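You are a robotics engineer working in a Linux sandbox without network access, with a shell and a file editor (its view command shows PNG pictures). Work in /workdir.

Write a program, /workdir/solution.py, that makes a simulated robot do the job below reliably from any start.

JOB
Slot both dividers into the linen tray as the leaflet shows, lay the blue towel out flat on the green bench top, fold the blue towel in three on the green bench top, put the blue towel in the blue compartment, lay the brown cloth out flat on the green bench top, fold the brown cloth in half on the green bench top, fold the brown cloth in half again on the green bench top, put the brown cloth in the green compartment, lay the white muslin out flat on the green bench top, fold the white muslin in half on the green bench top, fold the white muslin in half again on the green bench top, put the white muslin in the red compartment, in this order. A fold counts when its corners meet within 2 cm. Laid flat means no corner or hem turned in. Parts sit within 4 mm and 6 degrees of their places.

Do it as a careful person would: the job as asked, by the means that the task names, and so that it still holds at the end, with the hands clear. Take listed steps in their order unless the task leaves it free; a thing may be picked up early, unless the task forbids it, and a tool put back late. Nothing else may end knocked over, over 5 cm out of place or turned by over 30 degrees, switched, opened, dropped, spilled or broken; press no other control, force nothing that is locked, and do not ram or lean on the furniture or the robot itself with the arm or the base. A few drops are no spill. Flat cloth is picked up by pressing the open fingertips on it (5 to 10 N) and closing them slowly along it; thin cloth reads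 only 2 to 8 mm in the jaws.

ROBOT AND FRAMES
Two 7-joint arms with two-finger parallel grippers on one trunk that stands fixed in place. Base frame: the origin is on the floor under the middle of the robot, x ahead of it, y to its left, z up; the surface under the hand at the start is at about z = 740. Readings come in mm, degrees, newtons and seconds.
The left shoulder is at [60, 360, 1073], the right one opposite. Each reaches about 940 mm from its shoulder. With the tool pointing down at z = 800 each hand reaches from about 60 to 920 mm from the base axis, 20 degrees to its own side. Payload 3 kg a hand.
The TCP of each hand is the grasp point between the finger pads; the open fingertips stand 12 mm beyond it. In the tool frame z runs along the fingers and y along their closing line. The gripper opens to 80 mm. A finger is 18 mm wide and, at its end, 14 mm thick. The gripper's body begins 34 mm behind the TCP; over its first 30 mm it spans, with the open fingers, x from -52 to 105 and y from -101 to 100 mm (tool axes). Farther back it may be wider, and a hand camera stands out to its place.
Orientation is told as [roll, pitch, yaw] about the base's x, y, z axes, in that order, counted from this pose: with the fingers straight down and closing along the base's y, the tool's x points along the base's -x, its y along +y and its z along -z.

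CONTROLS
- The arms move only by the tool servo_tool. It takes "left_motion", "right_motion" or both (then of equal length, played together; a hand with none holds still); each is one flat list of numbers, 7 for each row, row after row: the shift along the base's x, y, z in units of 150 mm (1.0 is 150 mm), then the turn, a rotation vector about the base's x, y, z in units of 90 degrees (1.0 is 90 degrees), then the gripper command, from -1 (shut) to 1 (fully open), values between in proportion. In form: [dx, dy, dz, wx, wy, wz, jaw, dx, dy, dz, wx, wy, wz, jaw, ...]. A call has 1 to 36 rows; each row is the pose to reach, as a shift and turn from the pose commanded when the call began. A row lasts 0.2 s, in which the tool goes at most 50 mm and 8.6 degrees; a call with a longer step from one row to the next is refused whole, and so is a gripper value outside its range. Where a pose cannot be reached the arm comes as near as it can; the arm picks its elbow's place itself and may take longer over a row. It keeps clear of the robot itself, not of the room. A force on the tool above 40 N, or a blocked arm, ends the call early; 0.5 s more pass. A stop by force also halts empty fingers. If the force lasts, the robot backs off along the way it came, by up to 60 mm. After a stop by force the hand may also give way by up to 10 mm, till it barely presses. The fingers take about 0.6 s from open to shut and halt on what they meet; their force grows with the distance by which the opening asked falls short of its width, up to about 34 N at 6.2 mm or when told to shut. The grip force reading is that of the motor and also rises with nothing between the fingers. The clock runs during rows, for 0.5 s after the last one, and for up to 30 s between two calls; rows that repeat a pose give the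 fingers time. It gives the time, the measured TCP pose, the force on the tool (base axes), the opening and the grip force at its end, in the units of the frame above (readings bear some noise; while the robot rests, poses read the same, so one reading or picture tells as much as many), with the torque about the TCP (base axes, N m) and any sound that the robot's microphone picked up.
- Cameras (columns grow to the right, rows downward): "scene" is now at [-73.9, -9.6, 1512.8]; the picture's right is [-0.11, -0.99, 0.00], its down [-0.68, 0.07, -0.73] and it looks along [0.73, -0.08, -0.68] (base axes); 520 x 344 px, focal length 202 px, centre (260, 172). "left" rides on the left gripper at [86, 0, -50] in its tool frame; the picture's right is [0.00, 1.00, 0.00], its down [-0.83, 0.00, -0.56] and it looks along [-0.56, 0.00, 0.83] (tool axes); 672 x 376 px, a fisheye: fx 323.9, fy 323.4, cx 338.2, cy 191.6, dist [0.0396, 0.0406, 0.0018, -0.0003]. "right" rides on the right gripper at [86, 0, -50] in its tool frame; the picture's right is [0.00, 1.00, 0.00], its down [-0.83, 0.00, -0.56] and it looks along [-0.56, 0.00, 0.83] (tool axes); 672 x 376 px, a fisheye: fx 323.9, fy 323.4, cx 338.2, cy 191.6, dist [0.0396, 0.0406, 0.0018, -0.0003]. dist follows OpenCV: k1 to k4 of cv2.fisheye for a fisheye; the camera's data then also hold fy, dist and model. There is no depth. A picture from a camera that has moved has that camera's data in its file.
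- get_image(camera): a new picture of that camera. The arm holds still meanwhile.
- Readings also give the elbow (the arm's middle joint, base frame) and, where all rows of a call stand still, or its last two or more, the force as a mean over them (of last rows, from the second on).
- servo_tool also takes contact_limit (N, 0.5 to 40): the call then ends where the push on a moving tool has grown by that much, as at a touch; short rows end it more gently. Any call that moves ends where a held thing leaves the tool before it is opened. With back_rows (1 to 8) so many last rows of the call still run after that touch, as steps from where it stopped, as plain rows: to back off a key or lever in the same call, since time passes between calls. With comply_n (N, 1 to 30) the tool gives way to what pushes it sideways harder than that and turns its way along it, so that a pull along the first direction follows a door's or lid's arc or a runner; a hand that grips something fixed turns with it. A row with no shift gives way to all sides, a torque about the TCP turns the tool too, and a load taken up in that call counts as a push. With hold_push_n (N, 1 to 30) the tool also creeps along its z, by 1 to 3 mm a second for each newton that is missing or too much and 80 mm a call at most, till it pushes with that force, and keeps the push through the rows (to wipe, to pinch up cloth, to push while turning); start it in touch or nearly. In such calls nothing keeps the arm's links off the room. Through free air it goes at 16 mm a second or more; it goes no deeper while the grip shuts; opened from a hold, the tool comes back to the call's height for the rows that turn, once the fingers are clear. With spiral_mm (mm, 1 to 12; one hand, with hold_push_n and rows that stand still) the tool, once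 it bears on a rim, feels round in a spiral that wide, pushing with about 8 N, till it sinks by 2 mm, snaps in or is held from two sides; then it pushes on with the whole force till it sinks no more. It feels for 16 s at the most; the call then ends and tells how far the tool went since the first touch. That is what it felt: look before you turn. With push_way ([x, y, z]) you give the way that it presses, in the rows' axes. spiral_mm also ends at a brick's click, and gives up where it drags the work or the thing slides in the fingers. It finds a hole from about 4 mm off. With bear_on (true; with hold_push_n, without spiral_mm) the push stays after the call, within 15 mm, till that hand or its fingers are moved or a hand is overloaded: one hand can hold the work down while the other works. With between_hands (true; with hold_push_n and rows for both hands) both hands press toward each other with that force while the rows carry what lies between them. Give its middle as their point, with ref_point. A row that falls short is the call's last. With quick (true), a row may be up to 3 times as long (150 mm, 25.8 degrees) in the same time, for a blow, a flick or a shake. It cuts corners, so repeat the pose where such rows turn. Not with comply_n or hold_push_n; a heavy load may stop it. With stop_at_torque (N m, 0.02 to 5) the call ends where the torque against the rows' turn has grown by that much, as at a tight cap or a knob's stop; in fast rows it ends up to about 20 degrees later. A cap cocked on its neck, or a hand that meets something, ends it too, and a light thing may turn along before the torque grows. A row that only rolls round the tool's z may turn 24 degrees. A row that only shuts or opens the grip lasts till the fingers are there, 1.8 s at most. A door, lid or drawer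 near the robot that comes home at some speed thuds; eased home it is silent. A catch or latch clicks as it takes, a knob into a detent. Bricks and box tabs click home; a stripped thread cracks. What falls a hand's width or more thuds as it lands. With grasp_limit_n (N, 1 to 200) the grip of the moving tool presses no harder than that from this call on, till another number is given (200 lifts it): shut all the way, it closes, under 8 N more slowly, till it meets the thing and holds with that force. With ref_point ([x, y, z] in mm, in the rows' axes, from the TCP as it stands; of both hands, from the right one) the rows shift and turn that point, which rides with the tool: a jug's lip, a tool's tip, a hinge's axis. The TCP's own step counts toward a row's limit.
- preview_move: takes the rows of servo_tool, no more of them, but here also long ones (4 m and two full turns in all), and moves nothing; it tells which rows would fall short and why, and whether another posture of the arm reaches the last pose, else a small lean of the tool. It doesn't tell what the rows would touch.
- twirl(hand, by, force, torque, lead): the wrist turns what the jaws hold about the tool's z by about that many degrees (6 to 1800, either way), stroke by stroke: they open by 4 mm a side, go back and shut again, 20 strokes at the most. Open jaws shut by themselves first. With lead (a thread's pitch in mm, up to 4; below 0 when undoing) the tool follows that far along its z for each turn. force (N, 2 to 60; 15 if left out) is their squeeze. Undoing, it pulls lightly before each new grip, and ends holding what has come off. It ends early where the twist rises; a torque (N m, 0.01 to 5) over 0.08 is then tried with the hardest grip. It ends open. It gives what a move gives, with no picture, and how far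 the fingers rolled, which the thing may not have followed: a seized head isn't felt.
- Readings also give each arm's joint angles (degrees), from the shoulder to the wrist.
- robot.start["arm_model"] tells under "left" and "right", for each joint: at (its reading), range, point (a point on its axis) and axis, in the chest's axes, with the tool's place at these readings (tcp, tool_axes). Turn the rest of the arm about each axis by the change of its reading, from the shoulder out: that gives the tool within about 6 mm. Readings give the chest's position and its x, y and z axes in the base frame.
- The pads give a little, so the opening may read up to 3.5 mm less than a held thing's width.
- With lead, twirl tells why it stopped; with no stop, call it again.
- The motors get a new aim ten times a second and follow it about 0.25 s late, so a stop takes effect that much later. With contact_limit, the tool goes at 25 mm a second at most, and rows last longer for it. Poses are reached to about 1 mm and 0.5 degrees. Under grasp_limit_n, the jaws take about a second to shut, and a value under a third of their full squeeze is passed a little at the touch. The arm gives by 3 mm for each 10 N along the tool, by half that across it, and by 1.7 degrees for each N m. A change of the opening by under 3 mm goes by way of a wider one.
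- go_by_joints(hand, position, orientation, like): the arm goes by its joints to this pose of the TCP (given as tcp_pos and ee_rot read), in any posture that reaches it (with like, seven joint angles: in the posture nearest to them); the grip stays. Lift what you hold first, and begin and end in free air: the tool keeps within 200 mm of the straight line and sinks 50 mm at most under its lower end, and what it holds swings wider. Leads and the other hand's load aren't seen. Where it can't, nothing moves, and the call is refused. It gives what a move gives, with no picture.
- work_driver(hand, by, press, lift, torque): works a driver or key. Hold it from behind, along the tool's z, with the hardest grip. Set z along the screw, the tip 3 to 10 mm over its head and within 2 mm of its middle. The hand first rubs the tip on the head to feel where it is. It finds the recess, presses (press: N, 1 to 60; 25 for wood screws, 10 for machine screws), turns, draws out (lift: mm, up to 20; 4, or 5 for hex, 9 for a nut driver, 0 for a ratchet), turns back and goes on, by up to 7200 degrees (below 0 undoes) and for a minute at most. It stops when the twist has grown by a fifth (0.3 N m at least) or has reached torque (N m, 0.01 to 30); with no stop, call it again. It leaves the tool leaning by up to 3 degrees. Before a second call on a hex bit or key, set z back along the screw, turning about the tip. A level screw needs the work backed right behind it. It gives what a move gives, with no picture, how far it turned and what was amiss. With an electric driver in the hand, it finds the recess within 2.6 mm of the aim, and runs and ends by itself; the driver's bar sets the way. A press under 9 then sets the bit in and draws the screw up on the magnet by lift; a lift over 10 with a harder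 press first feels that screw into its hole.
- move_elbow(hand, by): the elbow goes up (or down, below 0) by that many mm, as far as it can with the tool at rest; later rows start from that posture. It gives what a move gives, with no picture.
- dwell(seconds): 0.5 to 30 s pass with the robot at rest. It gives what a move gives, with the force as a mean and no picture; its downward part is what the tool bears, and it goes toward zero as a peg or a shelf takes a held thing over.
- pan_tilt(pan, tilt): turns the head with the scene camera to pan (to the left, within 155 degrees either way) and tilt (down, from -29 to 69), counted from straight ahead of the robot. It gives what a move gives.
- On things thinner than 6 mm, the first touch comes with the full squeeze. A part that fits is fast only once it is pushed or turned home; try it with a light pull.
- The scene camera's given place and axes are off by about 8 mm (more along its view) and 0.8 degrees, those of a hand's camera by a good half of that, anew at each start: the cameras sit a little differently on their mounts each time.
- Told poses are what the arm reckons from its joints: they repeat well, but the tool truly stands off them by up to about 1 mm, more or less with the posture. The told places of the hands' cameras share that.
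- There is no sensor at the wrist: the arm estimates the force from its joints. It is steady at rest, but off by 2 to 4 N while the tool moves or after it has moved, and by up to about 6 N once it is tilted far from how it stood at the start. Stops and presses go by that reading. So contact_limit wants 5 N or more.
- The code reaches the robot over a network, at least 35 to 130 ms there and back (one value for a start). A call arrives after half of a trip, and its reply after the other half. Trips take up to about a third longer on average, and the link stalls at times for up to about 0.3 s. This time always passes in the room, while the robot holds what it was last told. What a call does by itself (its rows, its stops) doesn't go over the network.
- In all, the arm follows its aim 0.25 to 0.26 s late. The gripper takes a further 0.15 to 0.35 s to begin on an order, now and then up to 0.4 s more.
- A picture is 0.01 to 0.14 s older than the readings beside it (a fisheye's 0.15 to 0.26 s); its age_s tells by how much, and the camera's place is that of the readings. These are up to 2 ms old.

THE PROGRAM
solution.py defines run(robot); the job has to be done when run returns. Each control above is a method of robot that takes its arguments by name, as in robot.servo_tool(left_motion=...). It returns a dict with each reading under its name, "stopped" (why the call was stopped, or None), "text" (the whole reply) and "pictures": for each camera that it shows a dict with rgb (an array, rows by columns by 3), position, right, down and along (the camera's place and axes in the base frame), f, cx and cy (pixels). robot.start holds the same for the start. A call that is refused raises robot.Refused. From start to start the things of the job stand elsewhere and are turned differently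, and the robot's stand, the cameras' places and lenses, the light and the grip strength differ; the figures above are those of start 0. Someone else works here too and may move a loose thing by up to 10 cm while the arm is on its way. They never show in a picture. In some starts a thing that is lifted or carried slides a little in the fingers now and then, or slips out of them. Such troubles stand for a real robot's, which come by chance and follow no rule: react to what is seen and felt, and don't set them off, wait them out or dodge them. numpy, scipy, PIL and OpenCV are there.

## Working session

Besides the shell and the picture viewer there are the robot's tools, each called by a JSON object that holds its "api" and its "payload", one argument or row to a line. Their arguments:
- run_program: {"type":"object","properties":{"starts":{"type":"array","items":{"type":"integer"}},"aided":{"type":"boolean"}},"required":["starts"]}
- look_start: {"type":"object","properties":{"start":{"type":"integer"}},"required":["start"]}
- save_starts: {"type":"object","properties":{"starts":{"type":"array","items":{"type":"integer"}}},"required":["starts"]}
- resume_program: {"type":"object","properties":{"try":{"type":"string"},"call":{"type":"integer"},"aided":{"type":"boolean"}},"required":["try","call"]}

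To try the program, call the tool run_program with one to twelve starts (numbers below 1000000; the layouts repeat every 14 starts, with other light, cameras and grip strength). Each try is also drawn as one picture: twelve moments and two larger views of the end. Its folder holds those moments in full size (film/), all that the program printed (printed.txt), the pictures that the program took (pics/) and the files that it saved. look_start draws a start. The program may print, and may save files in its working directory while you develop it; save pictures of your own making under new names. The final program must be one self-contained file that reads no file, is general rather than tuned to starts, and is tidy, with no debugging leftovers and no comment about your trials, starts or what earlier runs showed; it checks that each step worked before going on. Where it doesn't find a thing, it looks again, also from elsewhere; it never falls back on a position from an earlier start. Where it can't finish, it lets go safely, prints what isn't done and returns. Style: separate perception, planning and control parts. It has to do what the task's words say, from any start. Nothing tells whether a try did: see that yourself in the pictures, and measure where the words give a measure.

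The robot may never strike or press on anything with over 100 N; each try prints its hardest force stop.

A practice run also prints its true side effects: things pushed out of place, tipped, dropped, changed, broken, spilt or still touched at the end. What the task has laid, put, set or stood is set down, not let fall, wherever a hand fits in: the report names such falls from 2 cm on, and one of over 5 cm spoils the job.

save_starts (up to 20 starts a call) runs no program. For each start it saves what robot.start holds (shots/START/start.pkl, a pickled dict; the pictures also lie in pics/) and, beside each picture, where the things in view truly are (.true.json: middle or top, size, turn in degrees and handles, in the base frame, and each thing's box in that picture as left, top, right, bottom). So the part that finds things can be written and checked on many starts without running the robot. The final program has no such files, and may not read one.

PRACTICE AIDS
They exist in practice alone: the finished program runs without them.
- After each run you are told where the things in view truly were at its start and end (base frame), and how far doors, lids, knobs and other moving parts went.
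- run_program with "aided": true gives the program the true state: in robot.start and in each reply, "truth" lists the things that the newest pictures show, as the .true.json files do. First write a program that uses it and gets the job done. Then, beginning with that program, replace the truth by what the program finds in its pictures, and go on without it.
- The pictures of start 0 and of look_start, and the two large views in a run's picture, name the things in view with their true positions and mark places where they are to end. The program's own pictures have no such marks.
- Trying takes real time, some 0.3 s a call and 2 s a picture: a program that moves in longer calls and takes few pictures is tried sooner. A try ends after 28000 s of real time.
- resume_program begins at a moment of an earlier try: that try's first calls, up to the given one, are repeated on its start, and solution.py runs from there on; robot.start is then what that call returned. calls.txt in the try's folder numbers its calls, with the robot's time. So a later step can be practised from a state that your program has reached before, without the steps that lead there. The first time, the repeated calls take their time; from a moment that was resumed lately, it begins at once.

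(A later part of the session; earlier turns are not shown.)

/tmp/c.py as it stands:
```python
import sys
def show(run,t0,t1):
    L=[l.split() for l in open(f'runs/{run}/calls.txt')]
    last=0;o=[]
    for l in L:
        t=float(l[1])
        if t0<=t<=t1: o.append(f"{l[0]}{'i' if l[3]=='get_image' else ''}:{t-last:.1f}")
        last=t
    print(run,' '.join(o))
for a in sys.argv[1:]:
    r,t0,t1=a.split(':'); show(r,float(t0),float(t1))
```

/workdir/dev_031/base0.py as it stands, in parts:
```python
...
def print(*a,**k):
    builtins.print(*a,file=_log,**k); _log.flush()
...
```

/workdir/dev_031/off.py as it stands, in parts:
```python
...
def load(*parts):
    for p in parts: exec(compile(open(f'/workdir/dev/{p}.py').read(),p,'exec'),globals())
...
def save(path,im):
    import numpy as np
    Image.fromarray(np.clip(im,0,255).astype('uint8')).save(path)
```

View /tmp/a.png

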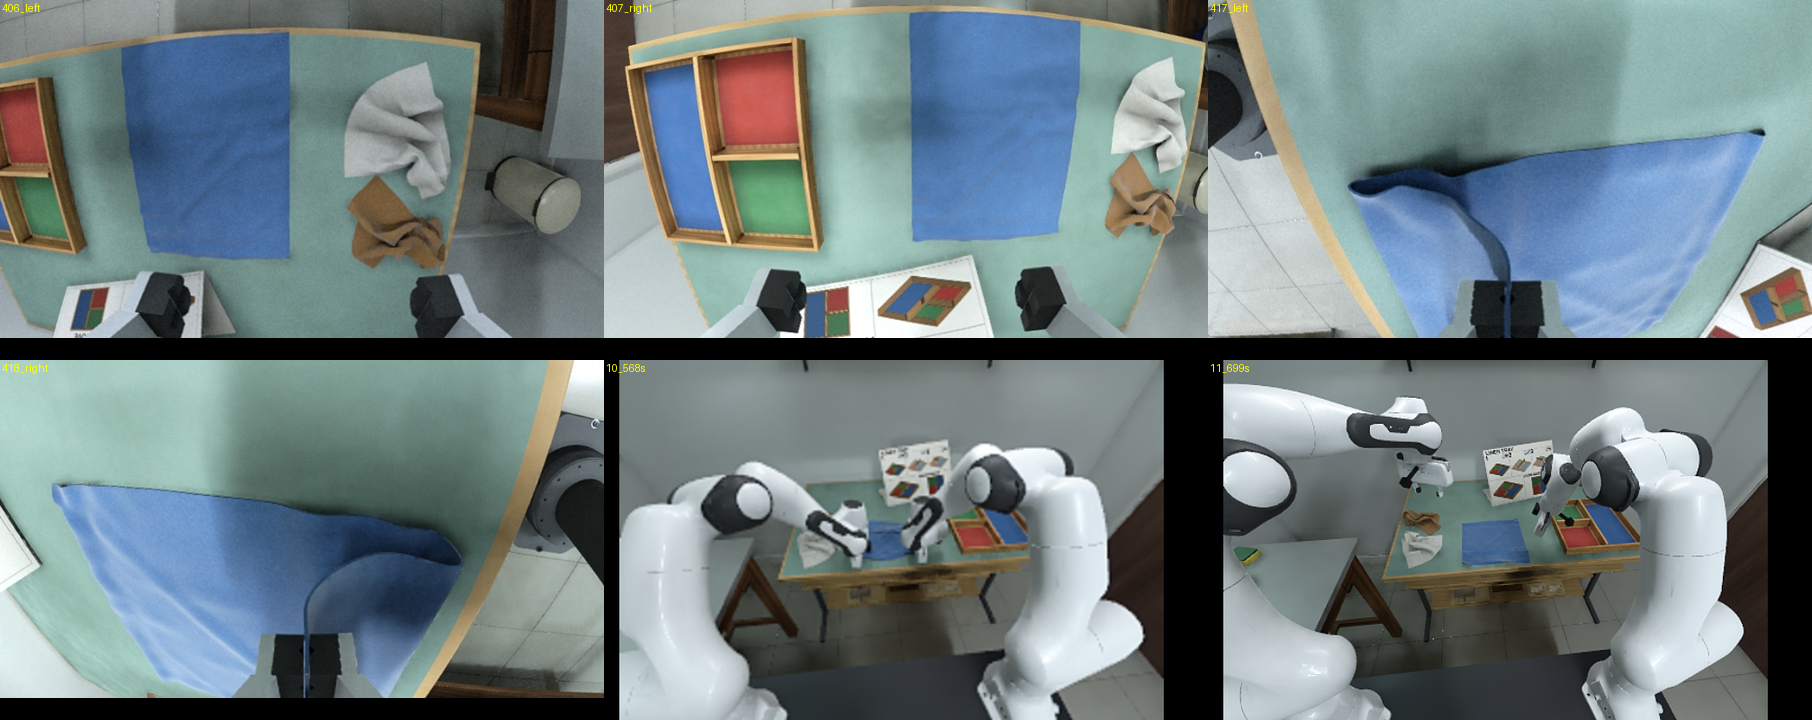

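```bash
cd /workdir; cat runs/036_start103/pics/418_right.json; echo; cat runs/036_start103/pics/417_left.json; echo; python3 - <<'E'
from PIL import Image
im=Image.open('runs/036_start103/film.png'); print(im.size)
w,h=im.size
im.crop((0,int(h*0.55),w,h)).save('/tmp/a.png')
E
grep -rn "go_by_joints\|joint angles" dev/*.py | head; python3 - <<'E'
import pickle,glob
f=sorted(glob.glob('/workdir/shots/*/start.pkl'))
s=pickle.load(open(f[0],'rb'))
print(s.keys())
import json
print(json.dumps(s['arm_model']['right'],default=lambda a:a.tolist())[:1800])
for g in f[:14]:
    s=pickle.load(open(g,'rb')); print(s['left_joint angles'],s['right_joint angles'])
E
```

```text
{"position": [602.2, -289.3, 865.5], "right": [-0.9657, -0.0026, -0.2598], "down": [-0.1485, 0.8261, 0.5436], "along": [0.2132, 0.5636, -0.7982], "f": 323.9, "cx": 338.2, "cy": 191.6, "fy": 323.4, "dist": [0.0396, 0.0406, 0.0018, -0.0003], "model": "fisheye", "age_s": 0.221}
{"position": [607.4, 149.0, 866.7], "right": [0.9678, -0.0054, 0.2514], "down": [-0.1443, -0.8309, 0.5374], "along": [0.206, -0.5564, -0.805], "f": 323.9, "cx": 338.2, "cy": 191.6, "fy": 323.4, "dist": [0.0396, 0.0406, 0.0018, -0.0003], "model": "fisheye", "age_s": 0.24}
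(1280, 1000)
dict_keys(['stopped', 'text', 't', 'left_tcp_pos', 'left_ee_rot', 'left_ft_force', 'left_wrist_torque', 'left_grip_width', 'left_finger_force', 'left_joint angles', 'left_elbow', 'right_tcp_pos', 'right_ee_rot', 'right_ft_force', 'right_wrist_torque', 'right_grip_width', 'right_finger_force', 'right_joint angles', 'right_elbow', 'chest position', 'chest axes', 'head pan, tilt', 'pictures', 'arm_model'])
{"at": [3.78, -3.19, 1.54, 133.68, 0.13, 49.54, 5.27], "range": [[-164.0, 164.0], [-99.0, 99.0], [-164.0, 164.0], [6.0, 174.0], [-164.0, 164.0], [-33.0, 179.0], [-209.0, 119.0]], "point": [[60.0, -360.0, 0.0], [60.0, -360.0, 0.0], [42.4, -361.2, 315.5], [124.5, -353.5, 320.1], [468.6, -321.7, 133.5], [468.6, -321.7, 133.5], [556.2, -313.7, 26.5]], "axis": [[0.0, 0.0, 1.0], [-0.066, 0.9978, 0.0], [-0.0555, -0.0037, 0.9985], [-0.0927, 0.9957, -0.0015], [0.7574, 0.0696, -0.6493], [-0.0913, 0.9958, 0.0002], [-0.0005, 0.0001, -1.0]], "slides": [false, false, false, false, false, false, false], "tcp": [556.1, -313.7, -73.5], "tool_axes": [[-1.0, 0.0005, 0.0005], [0.0005, 1.0, 0.0001], [-0.0005, 0.0001, -1.0]]}
[21.3, -2.9, 6.7, 133.8, 0.5, 49.1, 27.7] [3.8, -3.2, 1.5, 133.7, 0.1, 49.5, 5.3]
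[12.4, 16.5, 6.4, 107.4, -2.2, 56.3, 19.7] [0.8, -8.8, 4.8, 143.0, 1.0, 45.8, 4.8]
[30.0, -2.0, 5.3, 128.8, 0.2, 53.2, 35.2] [3.2, -22.4, 4.8, 143.2, 2.1, 59.1, 6.5]
[20.2, -4.9, 5.0, 122.5, 0.4, 62.4, 24.9] [-7.9, -2.0, 1.1, 134.5, 0.0, 47.5, -6.9]
[28.8, -0.5, 5.8, 132.0, 0.0, 48.4, 34.5] [-0.2, -19.2, -0.3, 142.4, -0.1, 56.8, -0.5]
[35.2, -13.2, 5.9, 137.0, 1.6, 56.2, 40.0] [-1.3, -6.3, 0.6, 125.1, 0.1, 61.2, -0.7]
[28.5, -2.7, 5.6, 131.4, 0.4, 51.3, 33.9] [1.9, -36.9, 1.3, 153.4, 0.9, 63.5, 2.5]
[31.4, -13.9, 9.3, 136.9, 2.7, 56.9, 39.0] [-4.0, -12.0, -0.3, 136.4, -0.2, 55.6, -4.2]
[16.4, -0.5, 6.1, 123.2, 0.2, 57.4, 22.4] [-7.6, -17.4, 0.1, 138.6, 0.0, 58.7, -7.6]
[19.2, 10.0, 4.6, 111.1, -0.9, 59.0, 24.3] [1.9, -30.2, 4.5, 156.0, 2.7, 54.2, 4.1]
[27.4, 10.7, 6.2, 115.5, -1.4, 53.9, 34.4] [1.6, -26.2, 4.7, 146.9, 2.4, 59.3, 4.5]
[26.4, -3.9, 7.3, 131.7, 0.6, 52.3, 33.2] [-54.9, -19.1, 0.4, 145.8, 0.2, 53.3, -54.5]
[19.5, 11.7, 5.0, 102.2, -1.1, 66.1, 24.8] [-0.4, -23.9, 0.3, 148.3, 0.0, 55.6, -0.1]
[18.1, 5.2, 5.0, 116.9, -0.5, 57.9, 23.4] [4.0, 1.2, -0.9, 121.4, -0.1, 57.3, 3.3]
```

View /tmp/a.png

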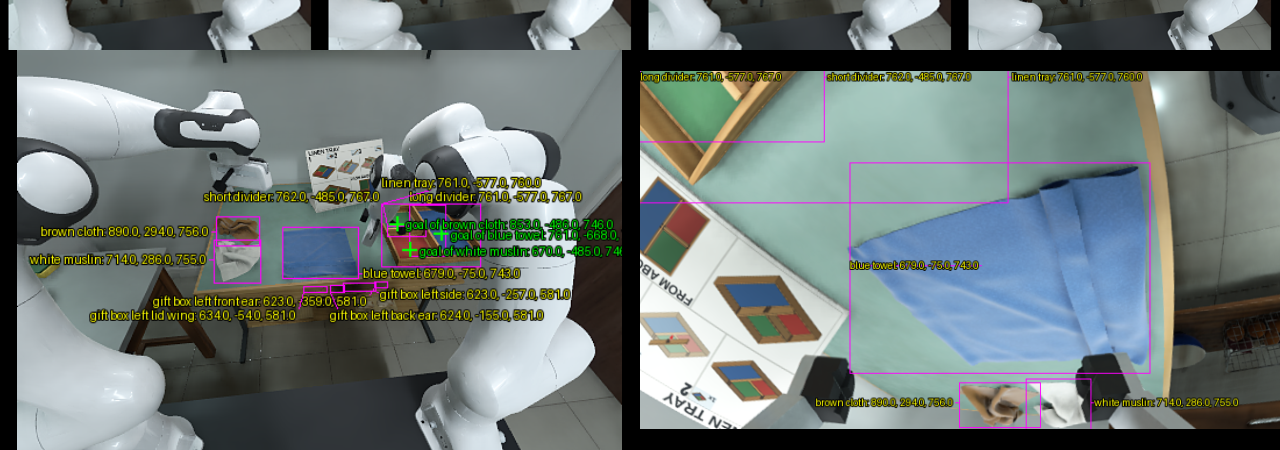

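```bash
cd /workdir; cat > dev/tl.py <<'E'
# usage: tl.py run cam t0 t1 cols scale [crop l,t,r,b] : montage of a clean run's pictures between two times
import sys,glob,re
from PIL import Image, ImageDraw
run,cam,t0,t1,cols,sc=sys.argv[1],sys.argv[2],float(sys.argv[3]),float(sys.argv[4]),int(sys.argv[5]),float(sys.argv[6])
crop=tuple(map(int,sys.argv[7].split(','))) if len(sys.argv)>7 else None
T=[float(l.split()[1]) for l in open(f'/workdir/runs/{run}/calls.txt') if 'get_image' in l]
F=sorted(glob.glob(f'/workdir/runs/{run}/pics/*.png'),key=lambda f:int(f.split('/')[-1].split('_')[0]))
F=[f for f in F if not f.split('/')[-1].startswith('000')]
sel=[(t,f) for t,f in zip(T,F) if t0<=t<=t1 and cam in f.split('/')[-1]]
ims=[Image.open(f).convert('RGB') for t,f in sel]
if crop: ims=[i.crop(crop) for i in ims]
w,h=int(ims[0].width*sc),int(ims[0].height*sc)
W=Image.new('RGB',(cols*w,(len(ims)+cols-1)//cols*h))
for k,(im,(t,f)) in enumerate(zip(ims,sel)):
    im=im.resize((w,h),Image.LANCZOS); ImageDraw.Draw(im).text((2,2),f"{f.split('/')[-1][:-4]} {t:.0f}s",fill=(255,255,0)); W.paste(im,(k%cols*w,k//cols*h))
W.save('/tmp/a.png'); print(len(ims),len(T),len(F))
E
python3 dev/tl.py 036_start109 right 330 545 5 0.56; python3 /tmp/c.py 036_start109:490:530
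```

```text
18 150 150
036_start109 279:5.6 280:1.6 281:2.0 282:2.1 283:4.4 284:4.7 285:1.2 286:1.5 287:2.5 288i:0.0 289i:0.1 290:1.8 291i:0.0 292i:0.1 293:1.9 294i:0.1 295i:0.0 296:1.2 297:1.3 298i:0.1 299i:0.0 300:1.8 301i:0.1 302i:0.1 303:1.9 304i:0.1 305i:0.1 306:1.1 307:1.3 308i:0.1 309i:0.1 310:1.7 311i:0.1 312i:0.0
```

View /tmp/a.png

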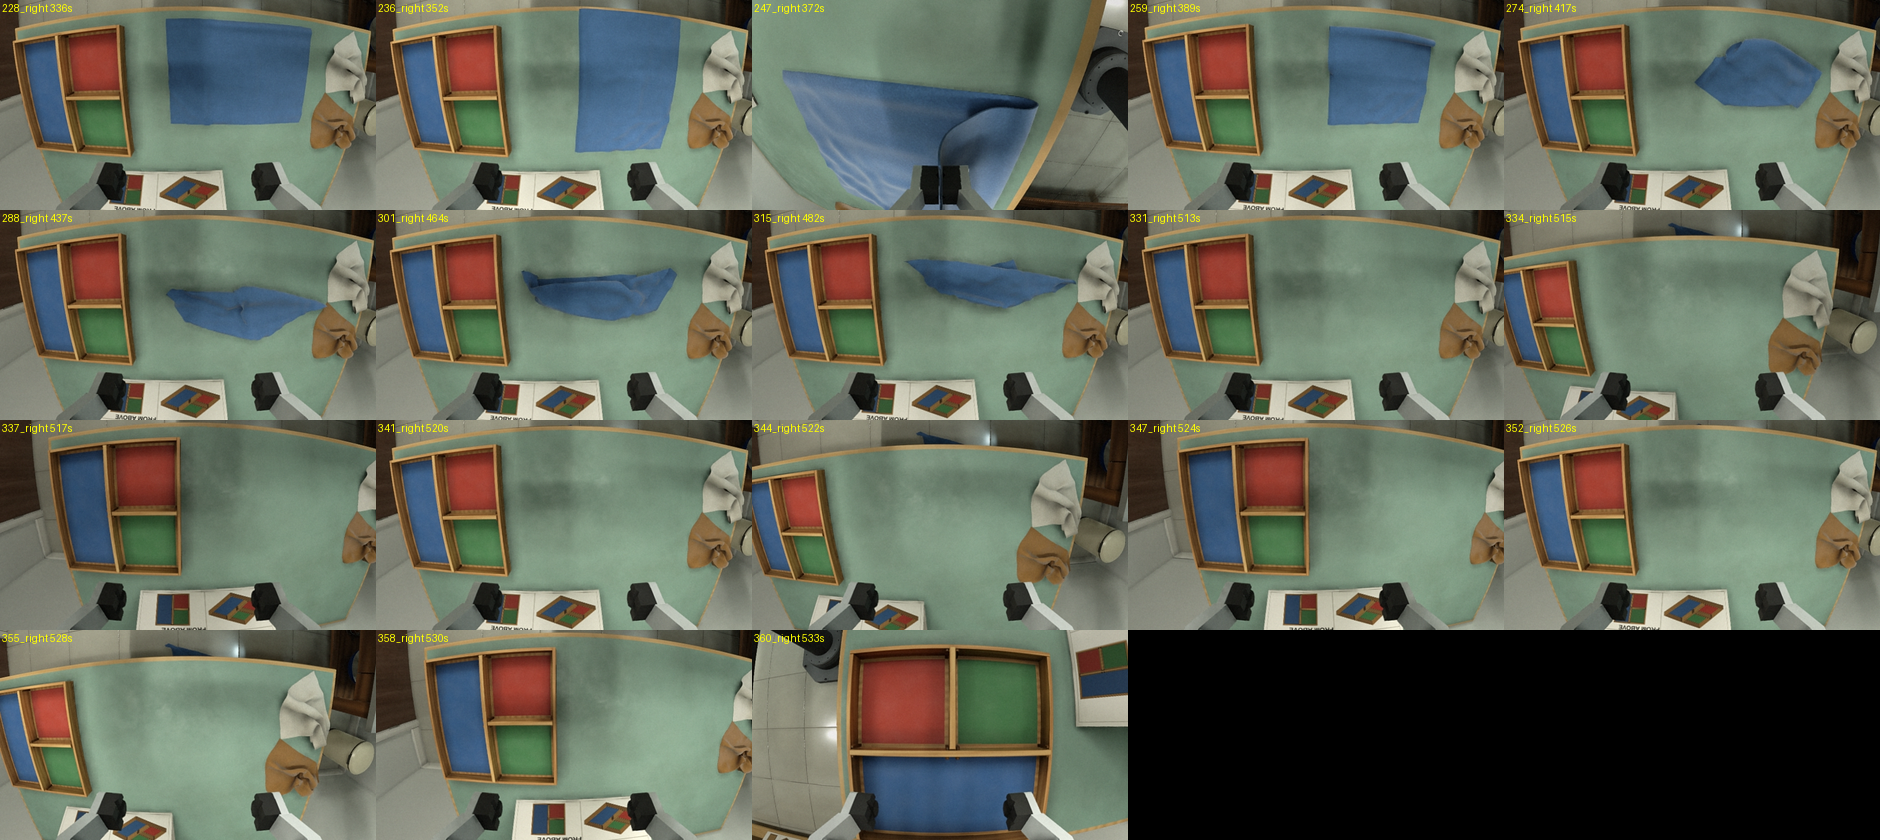

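```bash
cd /workdir; cat dev/t_f1.py; cat dev/p2d_panel.py; cat dev/p3b_cloth.py
```

```text
import re,sys,glob,json,ast,numpy as np
np.set_printoptions(precision=0,suppress=True,linewidth=220)
for run in sys.argv[1:]:
  for d in sorted(glob.glob(f'runs/{run}_start*'),key=lambda s:int(s.split('start')[-1])):
    k=0
    for l in open(d+'/log.txt'):
        if l.startswith('   .'): continue
        m=re.match(r'\[ *(\d+) +(\d+)s w *\d+\] (\w+) (.*)',l)
        if not m: continue
        n,tag,rest=int(m[1]),m[3],m[4]
        K=lambda: np.array(ast.literal_eval(re.search(r'\((\[\[.*\]\])',rest).group(1)))
        if tag=='LOOK': col=rest.split()[0]; look=K(); gaps=re.search(r'gaps (\[.*?\])',rest).group(1); sides=re.search(r'yaw \S+ (\[.*?\])',rest).group(1); wav=re.search(r'wavy (\d+)',rest).group(1)
        if tag=='FLAT': k=0
        if tag=='clamped': B=look.copy(); g,sd,wv=gaps,sides,wav
        if tag=='back':
            mid=K(); s=re.search(r'\] (\[\[.*?\]\]) \(',rest); seen=np.array(ast.literal_eval(s.group(1))) if s else None
        if tag=='FOLDED':
            k+=1
            if k==1:
                o=np.argsort(B[:,0]); f,b=o[:2],o[2:]; f=f[np.argsort(-B[f,1])]; b=b[np.argsort(-B[b,1])]
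                L=405 if col=='blue' else 270
                e=[look[i]-look[j]+([135,0,0] if col=='blue' else [0,0,0]) for i,j in zip(f,b)]
                print(d[-2:],n,col[:2],'len',np.array([np.linalg.norm(B[i,:2]-B[j,:2])-L for i,j in zip(f,b)]),'zf',B[f,2]-741,'zb',B[b,2]-741,'gaps',np.array([float(x) for x in g[1:-1].split()])[[0,1,3,2]],'wv',wv,'seen-true',None if seen is None else (seen-mid[b,:2]).ravel(),'err',e[0],e[1],'zb',look[b,2]-741,'**' if max(map(np.linalg.norm,e))>18 else '')


def sturdy_line(points):
    """A point and the direction of the line that most of the points keep to."""
    fitted = cv2.fitLine(points.astype(np.float32), cv2.DIST_L1, 0, 0.01, 0.001).ravel().astype(float)
    return fitted[2:], fitted[:2]


def crossing(first, second):
    """Where two lines meet, each given by a point and a direction."""
    (a, u), (b, v) = first, second
    return a + u * ((b - a) @ left_of(v)) / (u @ left_of(v))


@dataclass(frozen=True, eq=False)
class Panel:
    """The four-sided figure that a cloth's outline comes nearest to.

    The corners run anticlockwise from the front hem's left end. `gaps` tells how far the outline
    stays from each of them, `waviness` how far it strays from the sides between them.
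    """
    corners: np.ndarray
    gaps: np.ndarray
    waviness: float

    @classmethod
    def fit(cls, outline):
        frame, size = outline.box()
        corners = frame.world(np.array([(-1, 1), (-1, -1), (1, -1), (1, 1)]) * size / 2)
        for _ in range(2):
            sides = list(zip(corners, np.roll(corners, -1, axis=0)))
            off = np.array([np.abs((outline.rim - a) @ left_of(unit(b - a))) for a, b in sides])
            lines, strays = [], []
            for k, (a, b) in enumerate(sides):
                along = (outline.rim - a) @ unit(b - a)
                points = outline.rim[(off.argmin(axis=0) == k) & (along > 16) & (along < dist(a, b) - 16)]
                points = points if len(points) > 10 else np.array([a, b])
                line = sturdy_line(points)
                lines.append(line if abs(line[1] @ unit(b - a)) > 0.9 else (a, unit(b - a)))
                strays.append(np.abs((points - lines[-1][0]) @ left_of(lines[-1][1])).max())
            corners = np.array([crossing(lines[k - 1], lines[k]) for k in range(4)], float)
        gaps = np.linalg.norm(outline.rim - corners[:, None], axis=2).min(axis=1)
        return cls(corners, gaps, max(strays)).facing(0.0)

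    @property
    def middle(self):
        return self.corners.mean(axis=0)

    @property
    def yaw(self):
        """The bearing from the front hem's middle to the back hem's."""
        return bearing(self.corners[2:].mean(axis=0) - self.corners[:2].mean(axis=0))

    @property
    def sides(self):
        return np.linalg.norm(np.roll(self.corners, -1, axis=0) - self.corners, axis=1)

    @property
    def size(self):
        """The depth from the front hem, and the width along it."""
        return np.array([self.sides[1::2].mean(), self.sides[::2].mean()])

    @property
    def frame(self):
        return Frame(self.middle, self.yaw)

    def rolled(self, by):
        return replace(self, corners=np.roll(self.corners, by, axis=0), gaps=np.roll(self.gaps, by))

    def facing(self, yaw):
        """The same panel, with that hem as its front which brings its yaw nearest to this one."""
        return min(map(self.rolled, range(4)), key=lambda panel: abs(wrap(panel.yaw - yaw)))

    def lengthwise(self, yaw):
        """Like facing, but with a short hem as the front."""
        ends = [panel for panel in map(self.rolled, range(4)) if panel.size[0] >= panel.size[1]]
        return min(ends, key=lambda panel: abs(wrap(panel.yaw - yaw)))

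    def lacks(self, size):
        """By how much each side falls short of a whole cloth's."""
        return np.tile(size if self.size[1] > self.size[0] else size[::-1], 2) - self.sides

    def front_doubt(self, size):
        """How many mm of the cloth may be turned in along the front hem."""
        hem = unit(self.corners[1] - self.corners[0])
        skew = min(abs(unit(back - front) @ hem) for front, back in zip(self.corners, self.corners[[3, 2]]))
        return max(self.lacks(size)[1::2].max() + 60 * skew, 1.2 * self.gaps[:2].max())

    def completed(self, depth):
        """This panel, whose front is hidden, with its sides drawn out to that depth."""
        front = [back + depth * unit(front - back) for front, back in zip(self.corners, self.corners[[3, 2]])]
        return replace(self, corners=np.vstack([front, self.corners[2:]]))


def find_back_corner(view, colour, expected, side):
    """A point of a cloth's far edge and one of its side, near the left (1) or right (-1) far corner.

    They are seen while the cloth's front is held up. None if they are not near the expected corner.
    """
    grid = Grid(expected[0] - 70, expected[0] + 50, expected[1] - 100, expected[1] + 100, 1.5)
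    share, shown, _ = colour_share(view, grid.points(BENCH_Z + 1), colour)
    parts = blobs(closed(opened((share > 0.45) & shown, 3), 11), 800)
    if not parts:
        return None
    ahead, outward = np.moveaxis((grid.xy - expected) * [1.0, side], -1, 0)
    ends, widths = np.where(parts[0], ahead, -99).max(axis=0), np.where(parts[0], outward, -199).max(axis=1)
    inset = np.percentile(widths, 80) - outward[0]
    columns = (inset > 22) & (inset < 78)
    end = np.median(ends[columns]) if columns.any() else 99.0
    rows = (ahead[:, 0] > end - 45) & (ahead[:, 0] < end - 12)
    if abs(end) > 44 or abs(np.median(widths[rows])) > 45:
        return None
    return (expected + [end, side * outward[0, columns].mean()],
            expected + [ahead[rows, 0].mean(), side * np.median(widths[rows])])


def find_back_corners(views, colour, expected):
    """The left and the right end of a cloth's far edge, each from its own view; or None.

    A short edge, or one that seems far askew, is given the direction that was expected.
    """
    left, right = (find_back_corner(view, colour, corner, side) for view, corner, side in zip(views, expected, (1, -1)))
    if left is None or right is None:
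        return None
    skew = wrap(bearing(left[0] - right[0]) - bearing(expected[0] - expected[1]))
    skew = np.clip(skew, -5.0, 5.0) if dist(*expected) > 200 else 0.0
    edge = (left[0] + right[0]) / 2, heading(bearing(expected[0] - expected[1]) + skew)
    corners = np.array([crossing(edge, (point, left_of(edge[1]))) for _, point in (left, right)])
    return corners if abs(dist(*corners) - dist(*expected)) < 30 else None


def fold_flaw(outline, panel, size):
    """By how many mm a folded cloth's outline is less neat than it may be; below 0 if it is neat.

    Layers that miss each other make it too large, askew, or notched along its sides.
    """
    excess = (outline.box()[1] - np.sort(size)[::-1]).max()
    return max(excess - 9.7, np.ptp(panel.sides[1::2]) - 12.5, 2 * (panel.waviness - 0.03 * size[1]))


def overview_poses(middle_y=0.0):
    return {hand: camera_pose((660, middle_y + 150 * SIDE[hand], 1220), 0.0, 18.0) for hand in HANDS}


def waiting_pose(hand):
    """Where a hand keeps out of the other's way."""
    return camera_pose((500, 540 * SIDE[hand], 1200), 0.0, 18.0)


def fingertip_depth(pose):
    """How far the lowest edge of the fingertips lies below the TCP."""
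    lean = np.radians(np.linalg.norm(pose.lean))
    return FINGERTIP * np.cos(lean) + 9.0 * np.sin(lean)


def pinch_options(hand, xy, yaw, opening, play=0, floor=BENCH_Z):
    """(Awkwardness, pose) for the ways to set both fingertips on a spot, closing across `yaw`.

    The closing line may be turned by `play` degrees. For far spots the hand leans across it.
    """
    options = []
    for turn in np.arange(-play, play + 1, 15.0):
        for usable in jaw_yaws(hand, xy, yaw + turn):
            ahead = heading(usable) * np.sign(heading(usable) @ (xy - SHOULDER[hand][:2]))
            upright = Pose(at_height(xy, floor + FINGERTIP), usable, opening=opening)
            pose = leant_to_reach(hand, upright, ahead, most=40.0, margin=2.0)
            if pose:
                pose = pose.at_z(floor + fingertip_depth(pose))
                if underside(pose)[:, 2].min() > floor + 6:
                    options.append((np.linalg.norm(pose.lean) / 25 + abs(turn) / 45, pose))
    return options


def best_pinch(options, liked):
    """Of such options, the pose that is least awkward and needs least turning from `liked`."""
    return min(options, key=lambda o: o[0] + abs(o[1].yaw - liked) / 900, default=(0, None))[1]


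def reaching(hand, pose):
    """The pose with the lean that it needs, else moved toward the shoulder; clear of the bench."""
    pose = (leant_to_reach(hand, pose, most=45.0, margin=2.0)
            or drawn_into_reach(hand, pose.but(lean=42.0 * unit(pose.xy - SHOULDER[hand][:2]))))
    return pose.shifted(up=max(BENCH_Z + 7 - underside(pose)[:, 2].min(), 0.0))


@dataclass(frozen=True, eq=False)
class Span:
    """Two hands with a cloth between them. `turn` is the left hand's bearing from the right."""
    middle: np.ndarray
    turn: float
    gap: float
    yaws: np.ndarray

    @classmethod
    def of(cls, poses):
        left, right = poses["left"], poses["right"]
        return cls((left.position + right.position) / 2, 90.0 + wrap(bearing(left.xy - right.xy) - 90.0),
                   dist(left.xy, right.xy), np.array([left.yaw, right.yaw]))

    def but(self, **changes):
        return replace(self, **changes)

    def at(self, x, y, height):
        return self.but(middle=np.array([x, y, BENCH_Z + height]))

    def toward(self, other, share):
        return Span(*(a + share * (b - a) for a, b in zip(vars(self).values(), vars(other).values())))

    def upright(self):
        half = np.append(heading(self.turn) * self.gap / 2, 0.0)
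        return {hand: Pose(self.middle + SIDE[hand] * half, yaw, opening=0.0)
                for hand, yaw in zip(HANDS, self.yaws)}

    def poses(self):
        return {hand: reaching(hand, pose) for hand, pose in self.upright().items()}


def corner_pinches(hand, tip, way):
    """(Awkwardness, pose) for the ways to pinch up the hem that leaves a tip one way round."""
    hem, angle = tip.edges[way], np.radians(np.clip(tip.angle, 50, 130))
    along = np.clip((18 + 20 * np.cos(angle)) / np.sin(angle), 8, 36)
    xy = tip.xy - 3.0 * tip.inward + along * hem + 20.0 * way * left_of(hem)
    return pinch_options(hand, xy, bearing(hem), 44.0, play=45)


@dataclass(frozen=True, eq=False)
class HemGrip:
    """A tip and a pinch for each hand. `side` is 1 if the cloth lies before them, else -1."""
    tips: dict
    pinches: dict
    side: float
    awkwardness: float

    @classmethod
    def plan(cls, pair, middle):
        """Plan for two tips of a cloth with this middle; None if the hands cannot take them."""
        tips = dict(zip(HANDS, sorted(pair, key=lambda tip: -tip.xy[1])))
        apart = tips["left"].xy - tips["right"].xy
        turn = bearing(apart)
        if abs(turn - 90) > 50:
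            return None
        side = 1.0 if (middle - tips["right"].xy) @ left_of(apart) > 0 else -1.0
        options = []
        for hand in HANDS:
            way, chord = -side * SIDE[hand], turn - 90.0 - 90.0 * SIDE[hand]
            outward = chord + wrap(bearing(tips[hand].edges[way]) - chord)
            options.append([(cost, pose) for cost, pose in corner_pinches(hand, tips[hand], way)
                            if abs(pose.yaw - outward) < 50])
        grips = [cls(tips, dict(zip(HANDS, (left, right))), side, a + b)
                 for (a, left), (b, right) in itertools.product(*options)]
        grips.sort(key=lambda grip: grip.awkwardness)
        return next((grip for grip in grips if clearance(grip.pinches) > 8
                     and Span.of(grip.pinches).gap > 115), None)


@dataclass(frozen=True, eq=False)
class Drag:
    """One hand's pinch at a tip, by which the cloth is hung up and drawn out sideways."""
    hand: str
    tip: Tip
    pinch: Pose

    @classmethod
    def plan(cls, tip):
        hand = "left" if tip.xy[1] > 0 else "right"
        pinch = best_pinch(corner_pinches(hand, tip, 1) + corner_pinches(hand, tip, -1), 0.0)
        return pinch and cls(hand, tip, pinch)


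@dataclass(frozen=True, eq=False)
class Shove:
    """A shift of a cloth, and a turn about its middle."""
    shift: np.ndarray
    turn: float

    @classmethod
    def offering(cls, pair, outline, middle_y, fairly_open):
        """The shove that brings two tips level before the hands; for an open cloth, to its front."""
        ends = np.array([tip.xy for tip in pair]) - outline.middle
        across = left_of(ends[1] - ends[0])
        turn = wrap(-bearing(-across * np.sign(across @ ends[0])), 360.0 if fairly_open else 180.0)
        turn = wrap(turn, 180.0) if abs(turn) > 140 else turn
        turn = turn if abs(turn) >= 20 else 0.0
        turned = Frame(np.zeros(2), turn)
        reach, front = turned.world(ends)[:, 0], turned.world(outline.rim - outline.middle)[:, 0].min()
        x = max(np.clip(715.0, 585 - reach.min(), 872 - reach.max()), (480 if fairly_open else 535) - front)
        return cls(np.array([x, middle_y]) - outline.middle, turn)

    @property
    def is_slight(self):
        return self.turn == 0 and np.linalg.norm(self.shift) < 25


def hem_chance(outline, tips, i, j, cloth):
    """How likely two tips are the ends of one hem.

    A rim that runs straight between them for a hem's length speaks for it. It speaks against it
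    if they are too far apart, or if a likely corner lies between them on both sides.
    """
    chances, first, last = [tip.chance for tip in tips], tips[i], tips[j]
    between = min(max(chances[i + 1:j], default=0), max(chances[:i] + chances[j + 1:], default=0))
    off = np.abs(np.roll(outline.rim - first.xy, -first.index, axis=0) @ left_of(unit(last.xy - first.xy)))
    stray = min(part.max() for part in np.split(off, [last.index - first.index]))
    apart = dist(first.xy, last.xy)
    misfit = min(abs(apart + 6 - side) for side in cloth.size)
    return logistic(np.log(chances[i] * chances[j]) + 1.8 * outline.area / np.prod(cloth.size) - 0.1
                    + 1.5 * np.exp(-(misfit / 14) ** 2 - (stray / 22) ** 2) - 0.25 * np.log1p(stray / 15)
                    - 2.8 * between - 0.16 * max(apart - cloth.size[0], 0.0))


def spreading_moves(outline, tips, cloth, tried, middle_y):
    """(Worth, move) for opening a cloth further, best first.

    `tried` lists where tips lie that have been taken in vain, singly or as a pair.
    """
    def freshness(chosen):
        return np.prod([0.25 if all(any(dist(tip.xy, xy) < 45 for tip in chosen) for xy in places) else 1.0
                        for places in tried])

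    fairly_open = outline.area > 0.62 * np.prod(cloth.size)
    moves = [((0.05 + 0.1 * tip.chance) * freshness([tip]), Drag.plan(tip)) for tip in tips]
    for i, j in itertools.combinations(range(len(tips)), 2):
        pair = tips[i], tips[j]
        worth = (hem_chance(outline, tips, i, j, cloth) + 0.06 * (pair[0].chance + pair[1].chance)) * freshness(pair)
        grip, shove = HemGrip.plan(pair, outline.middle), Shove.offering(pair, outline, middle_y, fairly_open)
        if grip:
            moves.append((worth * 0.96 ** grip.awkwardness * (0.93 if grip.side > 0 else 1.0), grip))
        if dist(pair[0].xy, pair[1].xy) > 160 and not shove.is_slight:
            moves.append((worth * (0.76 - abs(shove.turn) / 2000), shove))
    return sorted((move for move in moves if move[1] is not None), key=lambda move: -move[0])


def level_span(xy, height, gap):
    """A span along y whose fingers close across it, with the cameras on the outer sides."""
    return Span(at_height(xy, BENCH_Z + height), 90.0, gap, np.array([-90.0, 90.0]))


def levelling_path(pinches, middle_y):
    """From the pinches to a level span just above the bench; gives the steps and that span."""
    start = Span.of(pinches)
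    level = level_span(np.clip(start.middle[:2], (590, middle_y - 25), (770, middle_y + 60)), 48,
                       max(start.gap - 12, 135.0))
    clear = {hand: pose.shifted(up=25).but(opening=0.0) for hand, pose in pinches.items()}
    raised = start.at(*start.middle[:2], 48)
    return [clear] + [raised.toward(level, share).poses() for share in np.linspace(0.2, 1, 5)], level


def laying_path(ends, way, drop, run_up, pitch=0.0):
    """From where a cloth hangs free, brush its lower hem on the bench, and draw it out to `ends`.

    The hands come down last, leaning ahead by `pitch`, so that the leading hem is not dragged under.
    """
    marks = [(drop + run_up + 15, drop + 47, 0.0)]
    marks += [((drop + run_up) * share, 12 + max((drop - 12) * share ** 0.9, 42), min(1.5 - 1.5 * share, 1) * pitch)
              for share in np.linspace(1, 0, 7)]
    return [{hand: reaching(hand, end.shifted(-behind * way).at_z(BENCH_Z + height).but(lean=lean * way))
             for hand, end in ends.items()} for behind, height, lean in marks + [(0.0, 30.0, pitch)]]
```

```bash
cd /workdir; cat dev/p0_head.py dev/p2a_view.py; cat dev/ds.py
```

```text
"""Fit the dividers into the linen tray, then spread, fold and stow three cloths.

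Lengths are in mm, angles in degrees, forces in N; places are in the robot's base frame.
The file has four parts: geometry, perception, planning and control. The job follows them.
"""
import itertools
from dataclasses import dataclass, replace
from functools import partial

import cv2
import numpy as np
from scipy import ndimage
from scipy.optimize import least_squares
from scipy.spatial.transform import Rotation

# The robot
HANDS = ("left", "right")
SIDE = {"left": 1.0, "right": -1.0}
SHOULDER = {"left": np.array([60.0, 360.0, 1073.0]), "right": np.array([60.0, -360.0, 1073.0])}
WRIST_REACH, WRIST_BEHIND_TCP, WRIST_ASIDE = 715.0, 207.0, 88.0
WRIST_TURN = (-203.0, 113.0)
FINGERTIP, FULLY_OPEN = 12.0, 80.0
GRIPPER_UNDERSIDE = [(x, y, -34.0) for x, half in ((-52, 60), (0, 101), (105, 60)) for y in (-half, half)]
HAND_BALLS = np.array([(0, -70, -62, 36), (0, 70, -62, 36), (0, 0, -70, 52), (75, -35, -60, 36),
                       (75, 35, -60, 36), (0, 0, -140, 58), (0, 0, -215, 62)], float)
CAMERA_IN_TOOL, CAMERA_SQUINT = np.array([86.0, 0.0, -50.0]), 34.0

# The bench, the tray and its dividers
BENCH_Z, BENCH_WIDTH, BENCH_RIM = 740.0, 1176.0, 12.0
BACK_LIMIT = 960.0
TRAY_HALF, TRAY_INNER_HALF = 186.0, 178.0
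TRAY_FLOOR_Z, TRAY_RIM_Z = BENCH_Z + 6.0, BENCH_Z + 40.0
PATCH_NEAR, PATCH_FAR = 12.0, 171.0
COMPARTMENT_MIDDLE = 91.5
DIVIDER_THICKNESS, DIVIDER_HEIGHT = 10.0, 42.0


@dataclass(frozen=True)
class Divider:
    """A divider, its place in the tray's frame, and where along it the fingers may hold it."""
    name: str
    length: float
    place: tuple
    turn: float
    holds: tuple


DIVIDERS = (Divider("long divider", 354.0, (0.0, 0.0), 0.0, (28.0, -28.0)),
            Divider("short divider", 171.0, (0.0, COMPARTMENT_MIDDLE), 90.0, (0, 25, -25, 45, -45)))


@dataclass(frozen=True)
class Cloth:
    """A cloth, its place in the tray's frame, and how far out it is set aside if it is in the way.

    Each fold takes its front over a share of its depth, and some mm on for what the crease takes up.
    """
    name: str
    colour: str
    size: tuple
    folds: tuple
    patch: str
    place: tuple
    parking_x: float = 0.0


IN_THREE, IN_QUARTERS = ((2 / 3, -4.0), (1.0, -2.0)), ((1.0, 6.0), (1.0, -1.0))
CLOTHS = (Cloth("blue towel", "blue", (415.0, 297.0), IN_THREE, "blue patch", (0.0, -COMPARTMENT_MIDDLE)),
          Cloth("brown cloth", "brown", (277.0, 277.0), IN_QUARTERS, "green patch",
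                (COMPARTMENT_MIDDLE, COMPARTMENT_MIDDLE), 905.0),
          Cloth("white muslin", "white", (277.0, 277.0), IN_QUARTERS, "red patch",
                (-COMPARTMENT_MIDDLE, COMPARTMENT_MIDDLE), 670.0))
CLOTH_COLOURS = tuple(cloth.colour for cloth in CLOTHS)


def cloths_after(cloth):
    return CLOTHS[CLOTHS.index(cloth) + 1:]


# ----------------------------------------------------------------------------------------------
# Perception
# ----------------------------------------------------------------------------------------------

# Colours as log(red/green), log(blue/green), counted from the green of the bench top.
TINT = {"bench": (0.0, 0.0), "wood": (0.40, -0.34), "red patch": (0.92, -0.05),
        "green patch": (-0.26, -0.28), "blue patch": (-0.21, 0.45),
        "blue": (-0.17, 0.41), "brown": (0.43, -0.33), "white": (0.17, 0.04)}


class Camera:
    """What has been learnt of a camera: the errors of its told pose, and its colour cast.

    `mount` holds a shift and a turn in the camera's axes, then the arm's tilt about x and y.
    """
    MOUNT_SPREAD = (4.0, 4.0, 4.0, 0.45, 0.45, 0.45, 0.3, 0.3)

    def __init__(self):
        self.mount = np.zeros(8)
        self.bench_chroma = np.zeros(2)

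    def learn_cast(self, view):
        self.bench_chroma = np.zeros(2)
        rgb, shown = view.sample(Grid(550, 1000, -450, 450, 4.0).points(BENCH_Z))
        tints, commonest = view.tint(rgb[shown]), np.array([-0.19, -0.10])
        for radius in (0.2, 0.12, 0.08, 0.06):
            near = np.linalg.norm(tints - commonest, axis=1) < radius
            if near.sum() > 50:
                commonest = np.median(tints[near], axis=0)
        self.bench_chroma = commonest


class View:
    """One picture, and the mapping between it and the room."""

    def __init__(self, picture, camera, opening=None):
        self.picture, self.camera = picture, camera
        self.told_axes = Rotation.from_matrix(
            np.array([picture[k] for k in ("right", "down", "along")], float).T).as_matrix()
        self.rgb = np.asarray(picture["rgb"], np.float32)
        self.free = self._outside_fingers(opening)

    @property
    def position(self):
        return self.picture["position"] + self.told_axes @ self.camera.mount[:3]

    def _pixels(self, in_camera):
        p = self.picture
        radius = np.maximum(np.hypot(in_camera[..., 0], in_camera[..., 1]), 1e-9)
        angle = np.minimum(np.arctan2(radius, in_camera[..., 2]), 1.5)
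        if p.get("model") == "fisheye":
            bent = angle * np.polyval(list(p["dist"])[::-1] + [1.0], angle ** 2)
        else:
            bent = np.tan(angle)
        focal = np.array([p["f"], p.get("fy", p["f"])])
        return in_camera[..., :2] * (bent / radius)[..., None] * focal + [p["cx"], p["cy"]]

    def project(self, points):
        mount = self.camera.mount
        axes = rotation([*mount[6:], 0.0]) @ self.told_axes @ rotation(mount[3:6])
        return self._pixels((points - self.position) @ axes) - 0.5

    def slid_to(self, points, z):
        """Where the lines of sight through these points cross a height."""
        rays = points - self.position
        return self.position + rays * (z - self.position[2]) / rays[..., 2:]

    def _outside_fingers(self, opening):
        free = np.ones(self.rgb.shape[:2], np.uint8)
        if opening is not None:
            camera_axes = np.array([[0, 1, 0], [-0.83, 0, -0.56], [-0.56, 0, 0.83]]).T
            for side in (-1, 1):
                box = [(x, side * (opening / 2 + y), z) for x in (-16, 16)
                       for y, z in ((-8, 16), (22, 16), (42, -36), (-8, -36))]
                outline = self._pixels((np.array(box) - CAMERA_IN_TOOL) @ camera_axes)
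                cv2.fillConvexPoly(free, cv2.convexHull(outline.astype(np.int32)), 0)
        free[[0, -1], :] = free[:, [0, -1]] = 0
        return free

    def sample(self, points):
        """Colours at a 2-D array of points in the room, and which of them the picture shows."""
        x, y = np.moveaxis(self.project(points).astype(np.float32), -1, 0)
        return (cv2.remap(self.rgb, x, y, cv2.INTER_LINEAR),
                cv2.remap(self.free, x, y, cv2.INTER_NEAREST) > 0)

    def tint(self, rgb):
        """Colour ratios, which are much the same in light and in shade."""
        log = np.log(rgb + 4.0)
        return log[..., ::2] - log[..., 1:2] - self.camera.bench_chroma

    def mismatch(self, rgb, name):
        """How far colours are from a named one. Overexposure makes it paler."""
        fullness = np.where(rgb.max(axis=-1, keepdims=True) > 248, 0.7, 1.0)
        return np.linalg.norm(self.tint(rgb) - fullness * TINT[name], axis=-1)

    def coloured(self, points, name, tolerance):
        rgb, shown = self.sample(points)
        return shown & (self.mismatch(cv2.blur(rgb, (3, 3)), name) < tolerance)


class Grid:
    """A level raster: rows run along x, columns along y."""

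    def __init__(self, x0, x1, y0, y1, step):
        self.first, self.step = np.array([x0, y0], float), step
        self.xy = np.stack(np.meshgrid(np.arange(x0, x1, step), np.arange(y0, y1, step),
                                       indexing="ij"), axis=-1).astype(float)

    @classmethod
    def around(cls, xy, half, step):
        return cls(xy[0] - half, xy[0] + half, xy[1] - half, xy[1] + half, step)

    def points(self, z):
        return at_height(self.xy, z)

    def at(self, raster, xy):
        cell = np.moveaxis((np.asarray(xy) - self.first) / self.step, -1, 0)
        return ndimage.map_coordinates(raster.astype(np.float32), cell, order=1)


def blobs(mask, least=1):
    """The connected parts of a mask, largest first."""
    count, labels, stats, _ = cv2.connectedComponentsWithStats(mask.astype(np.uint8))
    order = 1 + np.argsort(-stats[1:count, cv2.CC_STAT_AREA])
    return [labels == i for i in order if stats[i, cv2.CC_STAT_AREA] >= least]


def opened(mask, size):
    disc = cv2.getStructuringElement(cv2.MORPH_ELLIPSE, (size, size))
    return cv2.morphologyEx(mask.astype(np.uint8), cv2.MORPH_OPEN, disc) > 0


def closed(mask, size):
    return ~opened(~mask, size)


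def find_edges(view, points, outward, inside, outside, search):
    """Look along `outward` from each point for the step between two colours.

    Gives which points have such a step, and the pixels of those steps.
    """
    pixel = np.median(np.linalg.norm(points - view.position, axis=1)) / view.picture["f"]
    offsets = np.arange(-search - 3 * pixel, search + 3 * pixel, pixel / 4)
    lines = points[:, None] + offsets[:, None] * outward[:, None]
    rgb, shown = view.sample(lines)
    change = np.subtract(TINT[outside], TINT[inside])
    share = (view.tint(rgb) - TINT[inside]) @ change / (change @ change)
    slope = ndimage.gaussian_filter1d(np.clip(share, -0.2, 1.2), 4, axis=1, order=1)
    rows = np.arange(len(points))
    peak = 10 + np.argmax(slope[:, 10:-10], axis=1)
    before, after = rgb[rows, peak - 10], rgb[rows, peak + 10]
    found = (shown[rows, peak - 10] & shown[rows, peak + 10]
             & (view.mismatch(before, inside) < 0.22) & (view.mismatch(after, outside) < 0.35))
    across = rgb[rows[:, None], peak[:, None] + np.arange(-10, 11)] - before[:, None]
    step = after - before
    mixed = np.einsum("nkc,nc->nk", across, step) / (np.sum(step ** 2, axis=1)[:, None] + 1e-6)
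    where = offsets[peak] + (0.5 - mixed).sum(axis=1) * pixel / 4
    found &= np.abs(where - offsets[peak]) < 1.5 * pixel
    return found, view.project(points + where[:, None] * outward)[found]


def along_edges(edges, spacing):
    """Points on (start, end) edges with their normals, which point to the edge's right."""
    points, normals = [], []
    for start, end in np.asarray(edges, float):
        count = max(int(dist(start, end) / spacing), 2)
        points += list(start + np.linspace(0.06, 0.94, count)[:, None] * (end - start))
        normals += [-left_of(unit(end - start))] * count
    return np.array(points), np.array(normals)


def box_edges(x0, x1, y0, y1):
    corners = [(x0, y0), (x1, y0), (x1, y1), (x0, y1)]
    return list(zip(corners, corners[1:] + corners[:1]))


class EdgeMatch:
    """Points of a model's edges, paired with the edges that one view shows."""

    def __init__(self, view, frame, z, local, normals, inside, outside, search):
        self.view, self.z, self.local, self.pixels, self.normals = view, z, local[:0], None, None
        if len(local) == 0:
            return
        points = at_height(frame.world(local), z)
        outward = at_height(frame.world(normals) - frame.origin, 0.0)
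        found, self.pixels = find_edges(view, points, outward, inside, outside, search)
        tangent = view.project(points + np.cross(UP, outward)) - view.project(points)
        tangent = tangent[found] / np.linalg.norm(tangent[found], axis=1, keepdims=True)
        self.local, self.normals = local[found], tangent[:, ::-1] * [1, -1]

    def errors(self, frame):
        if len(self.local) == 0:
            return np.zeros(0)
        pixels = self.view.project(at_height(frame.world(self.local), self.z))
        return np.sum((pixels - self.pixels) * self.normals, axis=1)


def robust_fit(errors, start, scale):
    return least_squares(errors, start, loss="cauchy", f_scale=scale, max_nfev=25).x
exec(open('/workdir/dev/off.py').read())
def load_run(run):
    """-> tray, bench, list of (call, cam, View, truth)"""
    t,b,c=pickle.load(open(f'{run}/cal.pkl','rb'))
    cams={}
    for h in c: cams[h]=Camera(); cams[h].__dict__.update(c[h])
    files=[f for f in sorted(glob.glob(f'{run}/pics/*.png'),key=lambda f:int(os.path.basename(f).split('_')[0])) if not os.path.basename(f).startswith('000')]
    lines=[l.split(' ',2) for l in open(f'{run}/truth.txt')] if os.path.exists(f'{run}/truth.txt') else []
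    out=[]
    if lines and len(files)>len(lines): files=files[-len(lines):]
    for i,f in enumerate(files):
        cam=f[:-4].split('_')[-1]
        tr=json.loads(lines[i][2]) if i<len(lines) else {}
        out.append(dict(file=f,call=int(lines[i][0]) if i<len(lines) else -1,cam=cam,truth=tr))
    return Frame(**t),Frame(**b),cams,out
def view_of(e,cams,op=80): return View(pic(e['file']),cams[e['cam']],op)
def overview_pairs(es):
    P=[]
    for a,b in zip(es,es[1:]):
        if a['cam']=='left' and b['cam']=='right':
            pa=json.load(open(a['file'][:-4]+'.json'))['position']; pb=json.load(open(b['file'][:-4]+'.json'))['position']
            if abs(pa[2]-pb[2])<40 and abs(pa[0]-pb[0])<70 and 200<pa[1]-pb[1]<450: P.append((a,b))
    return P
```

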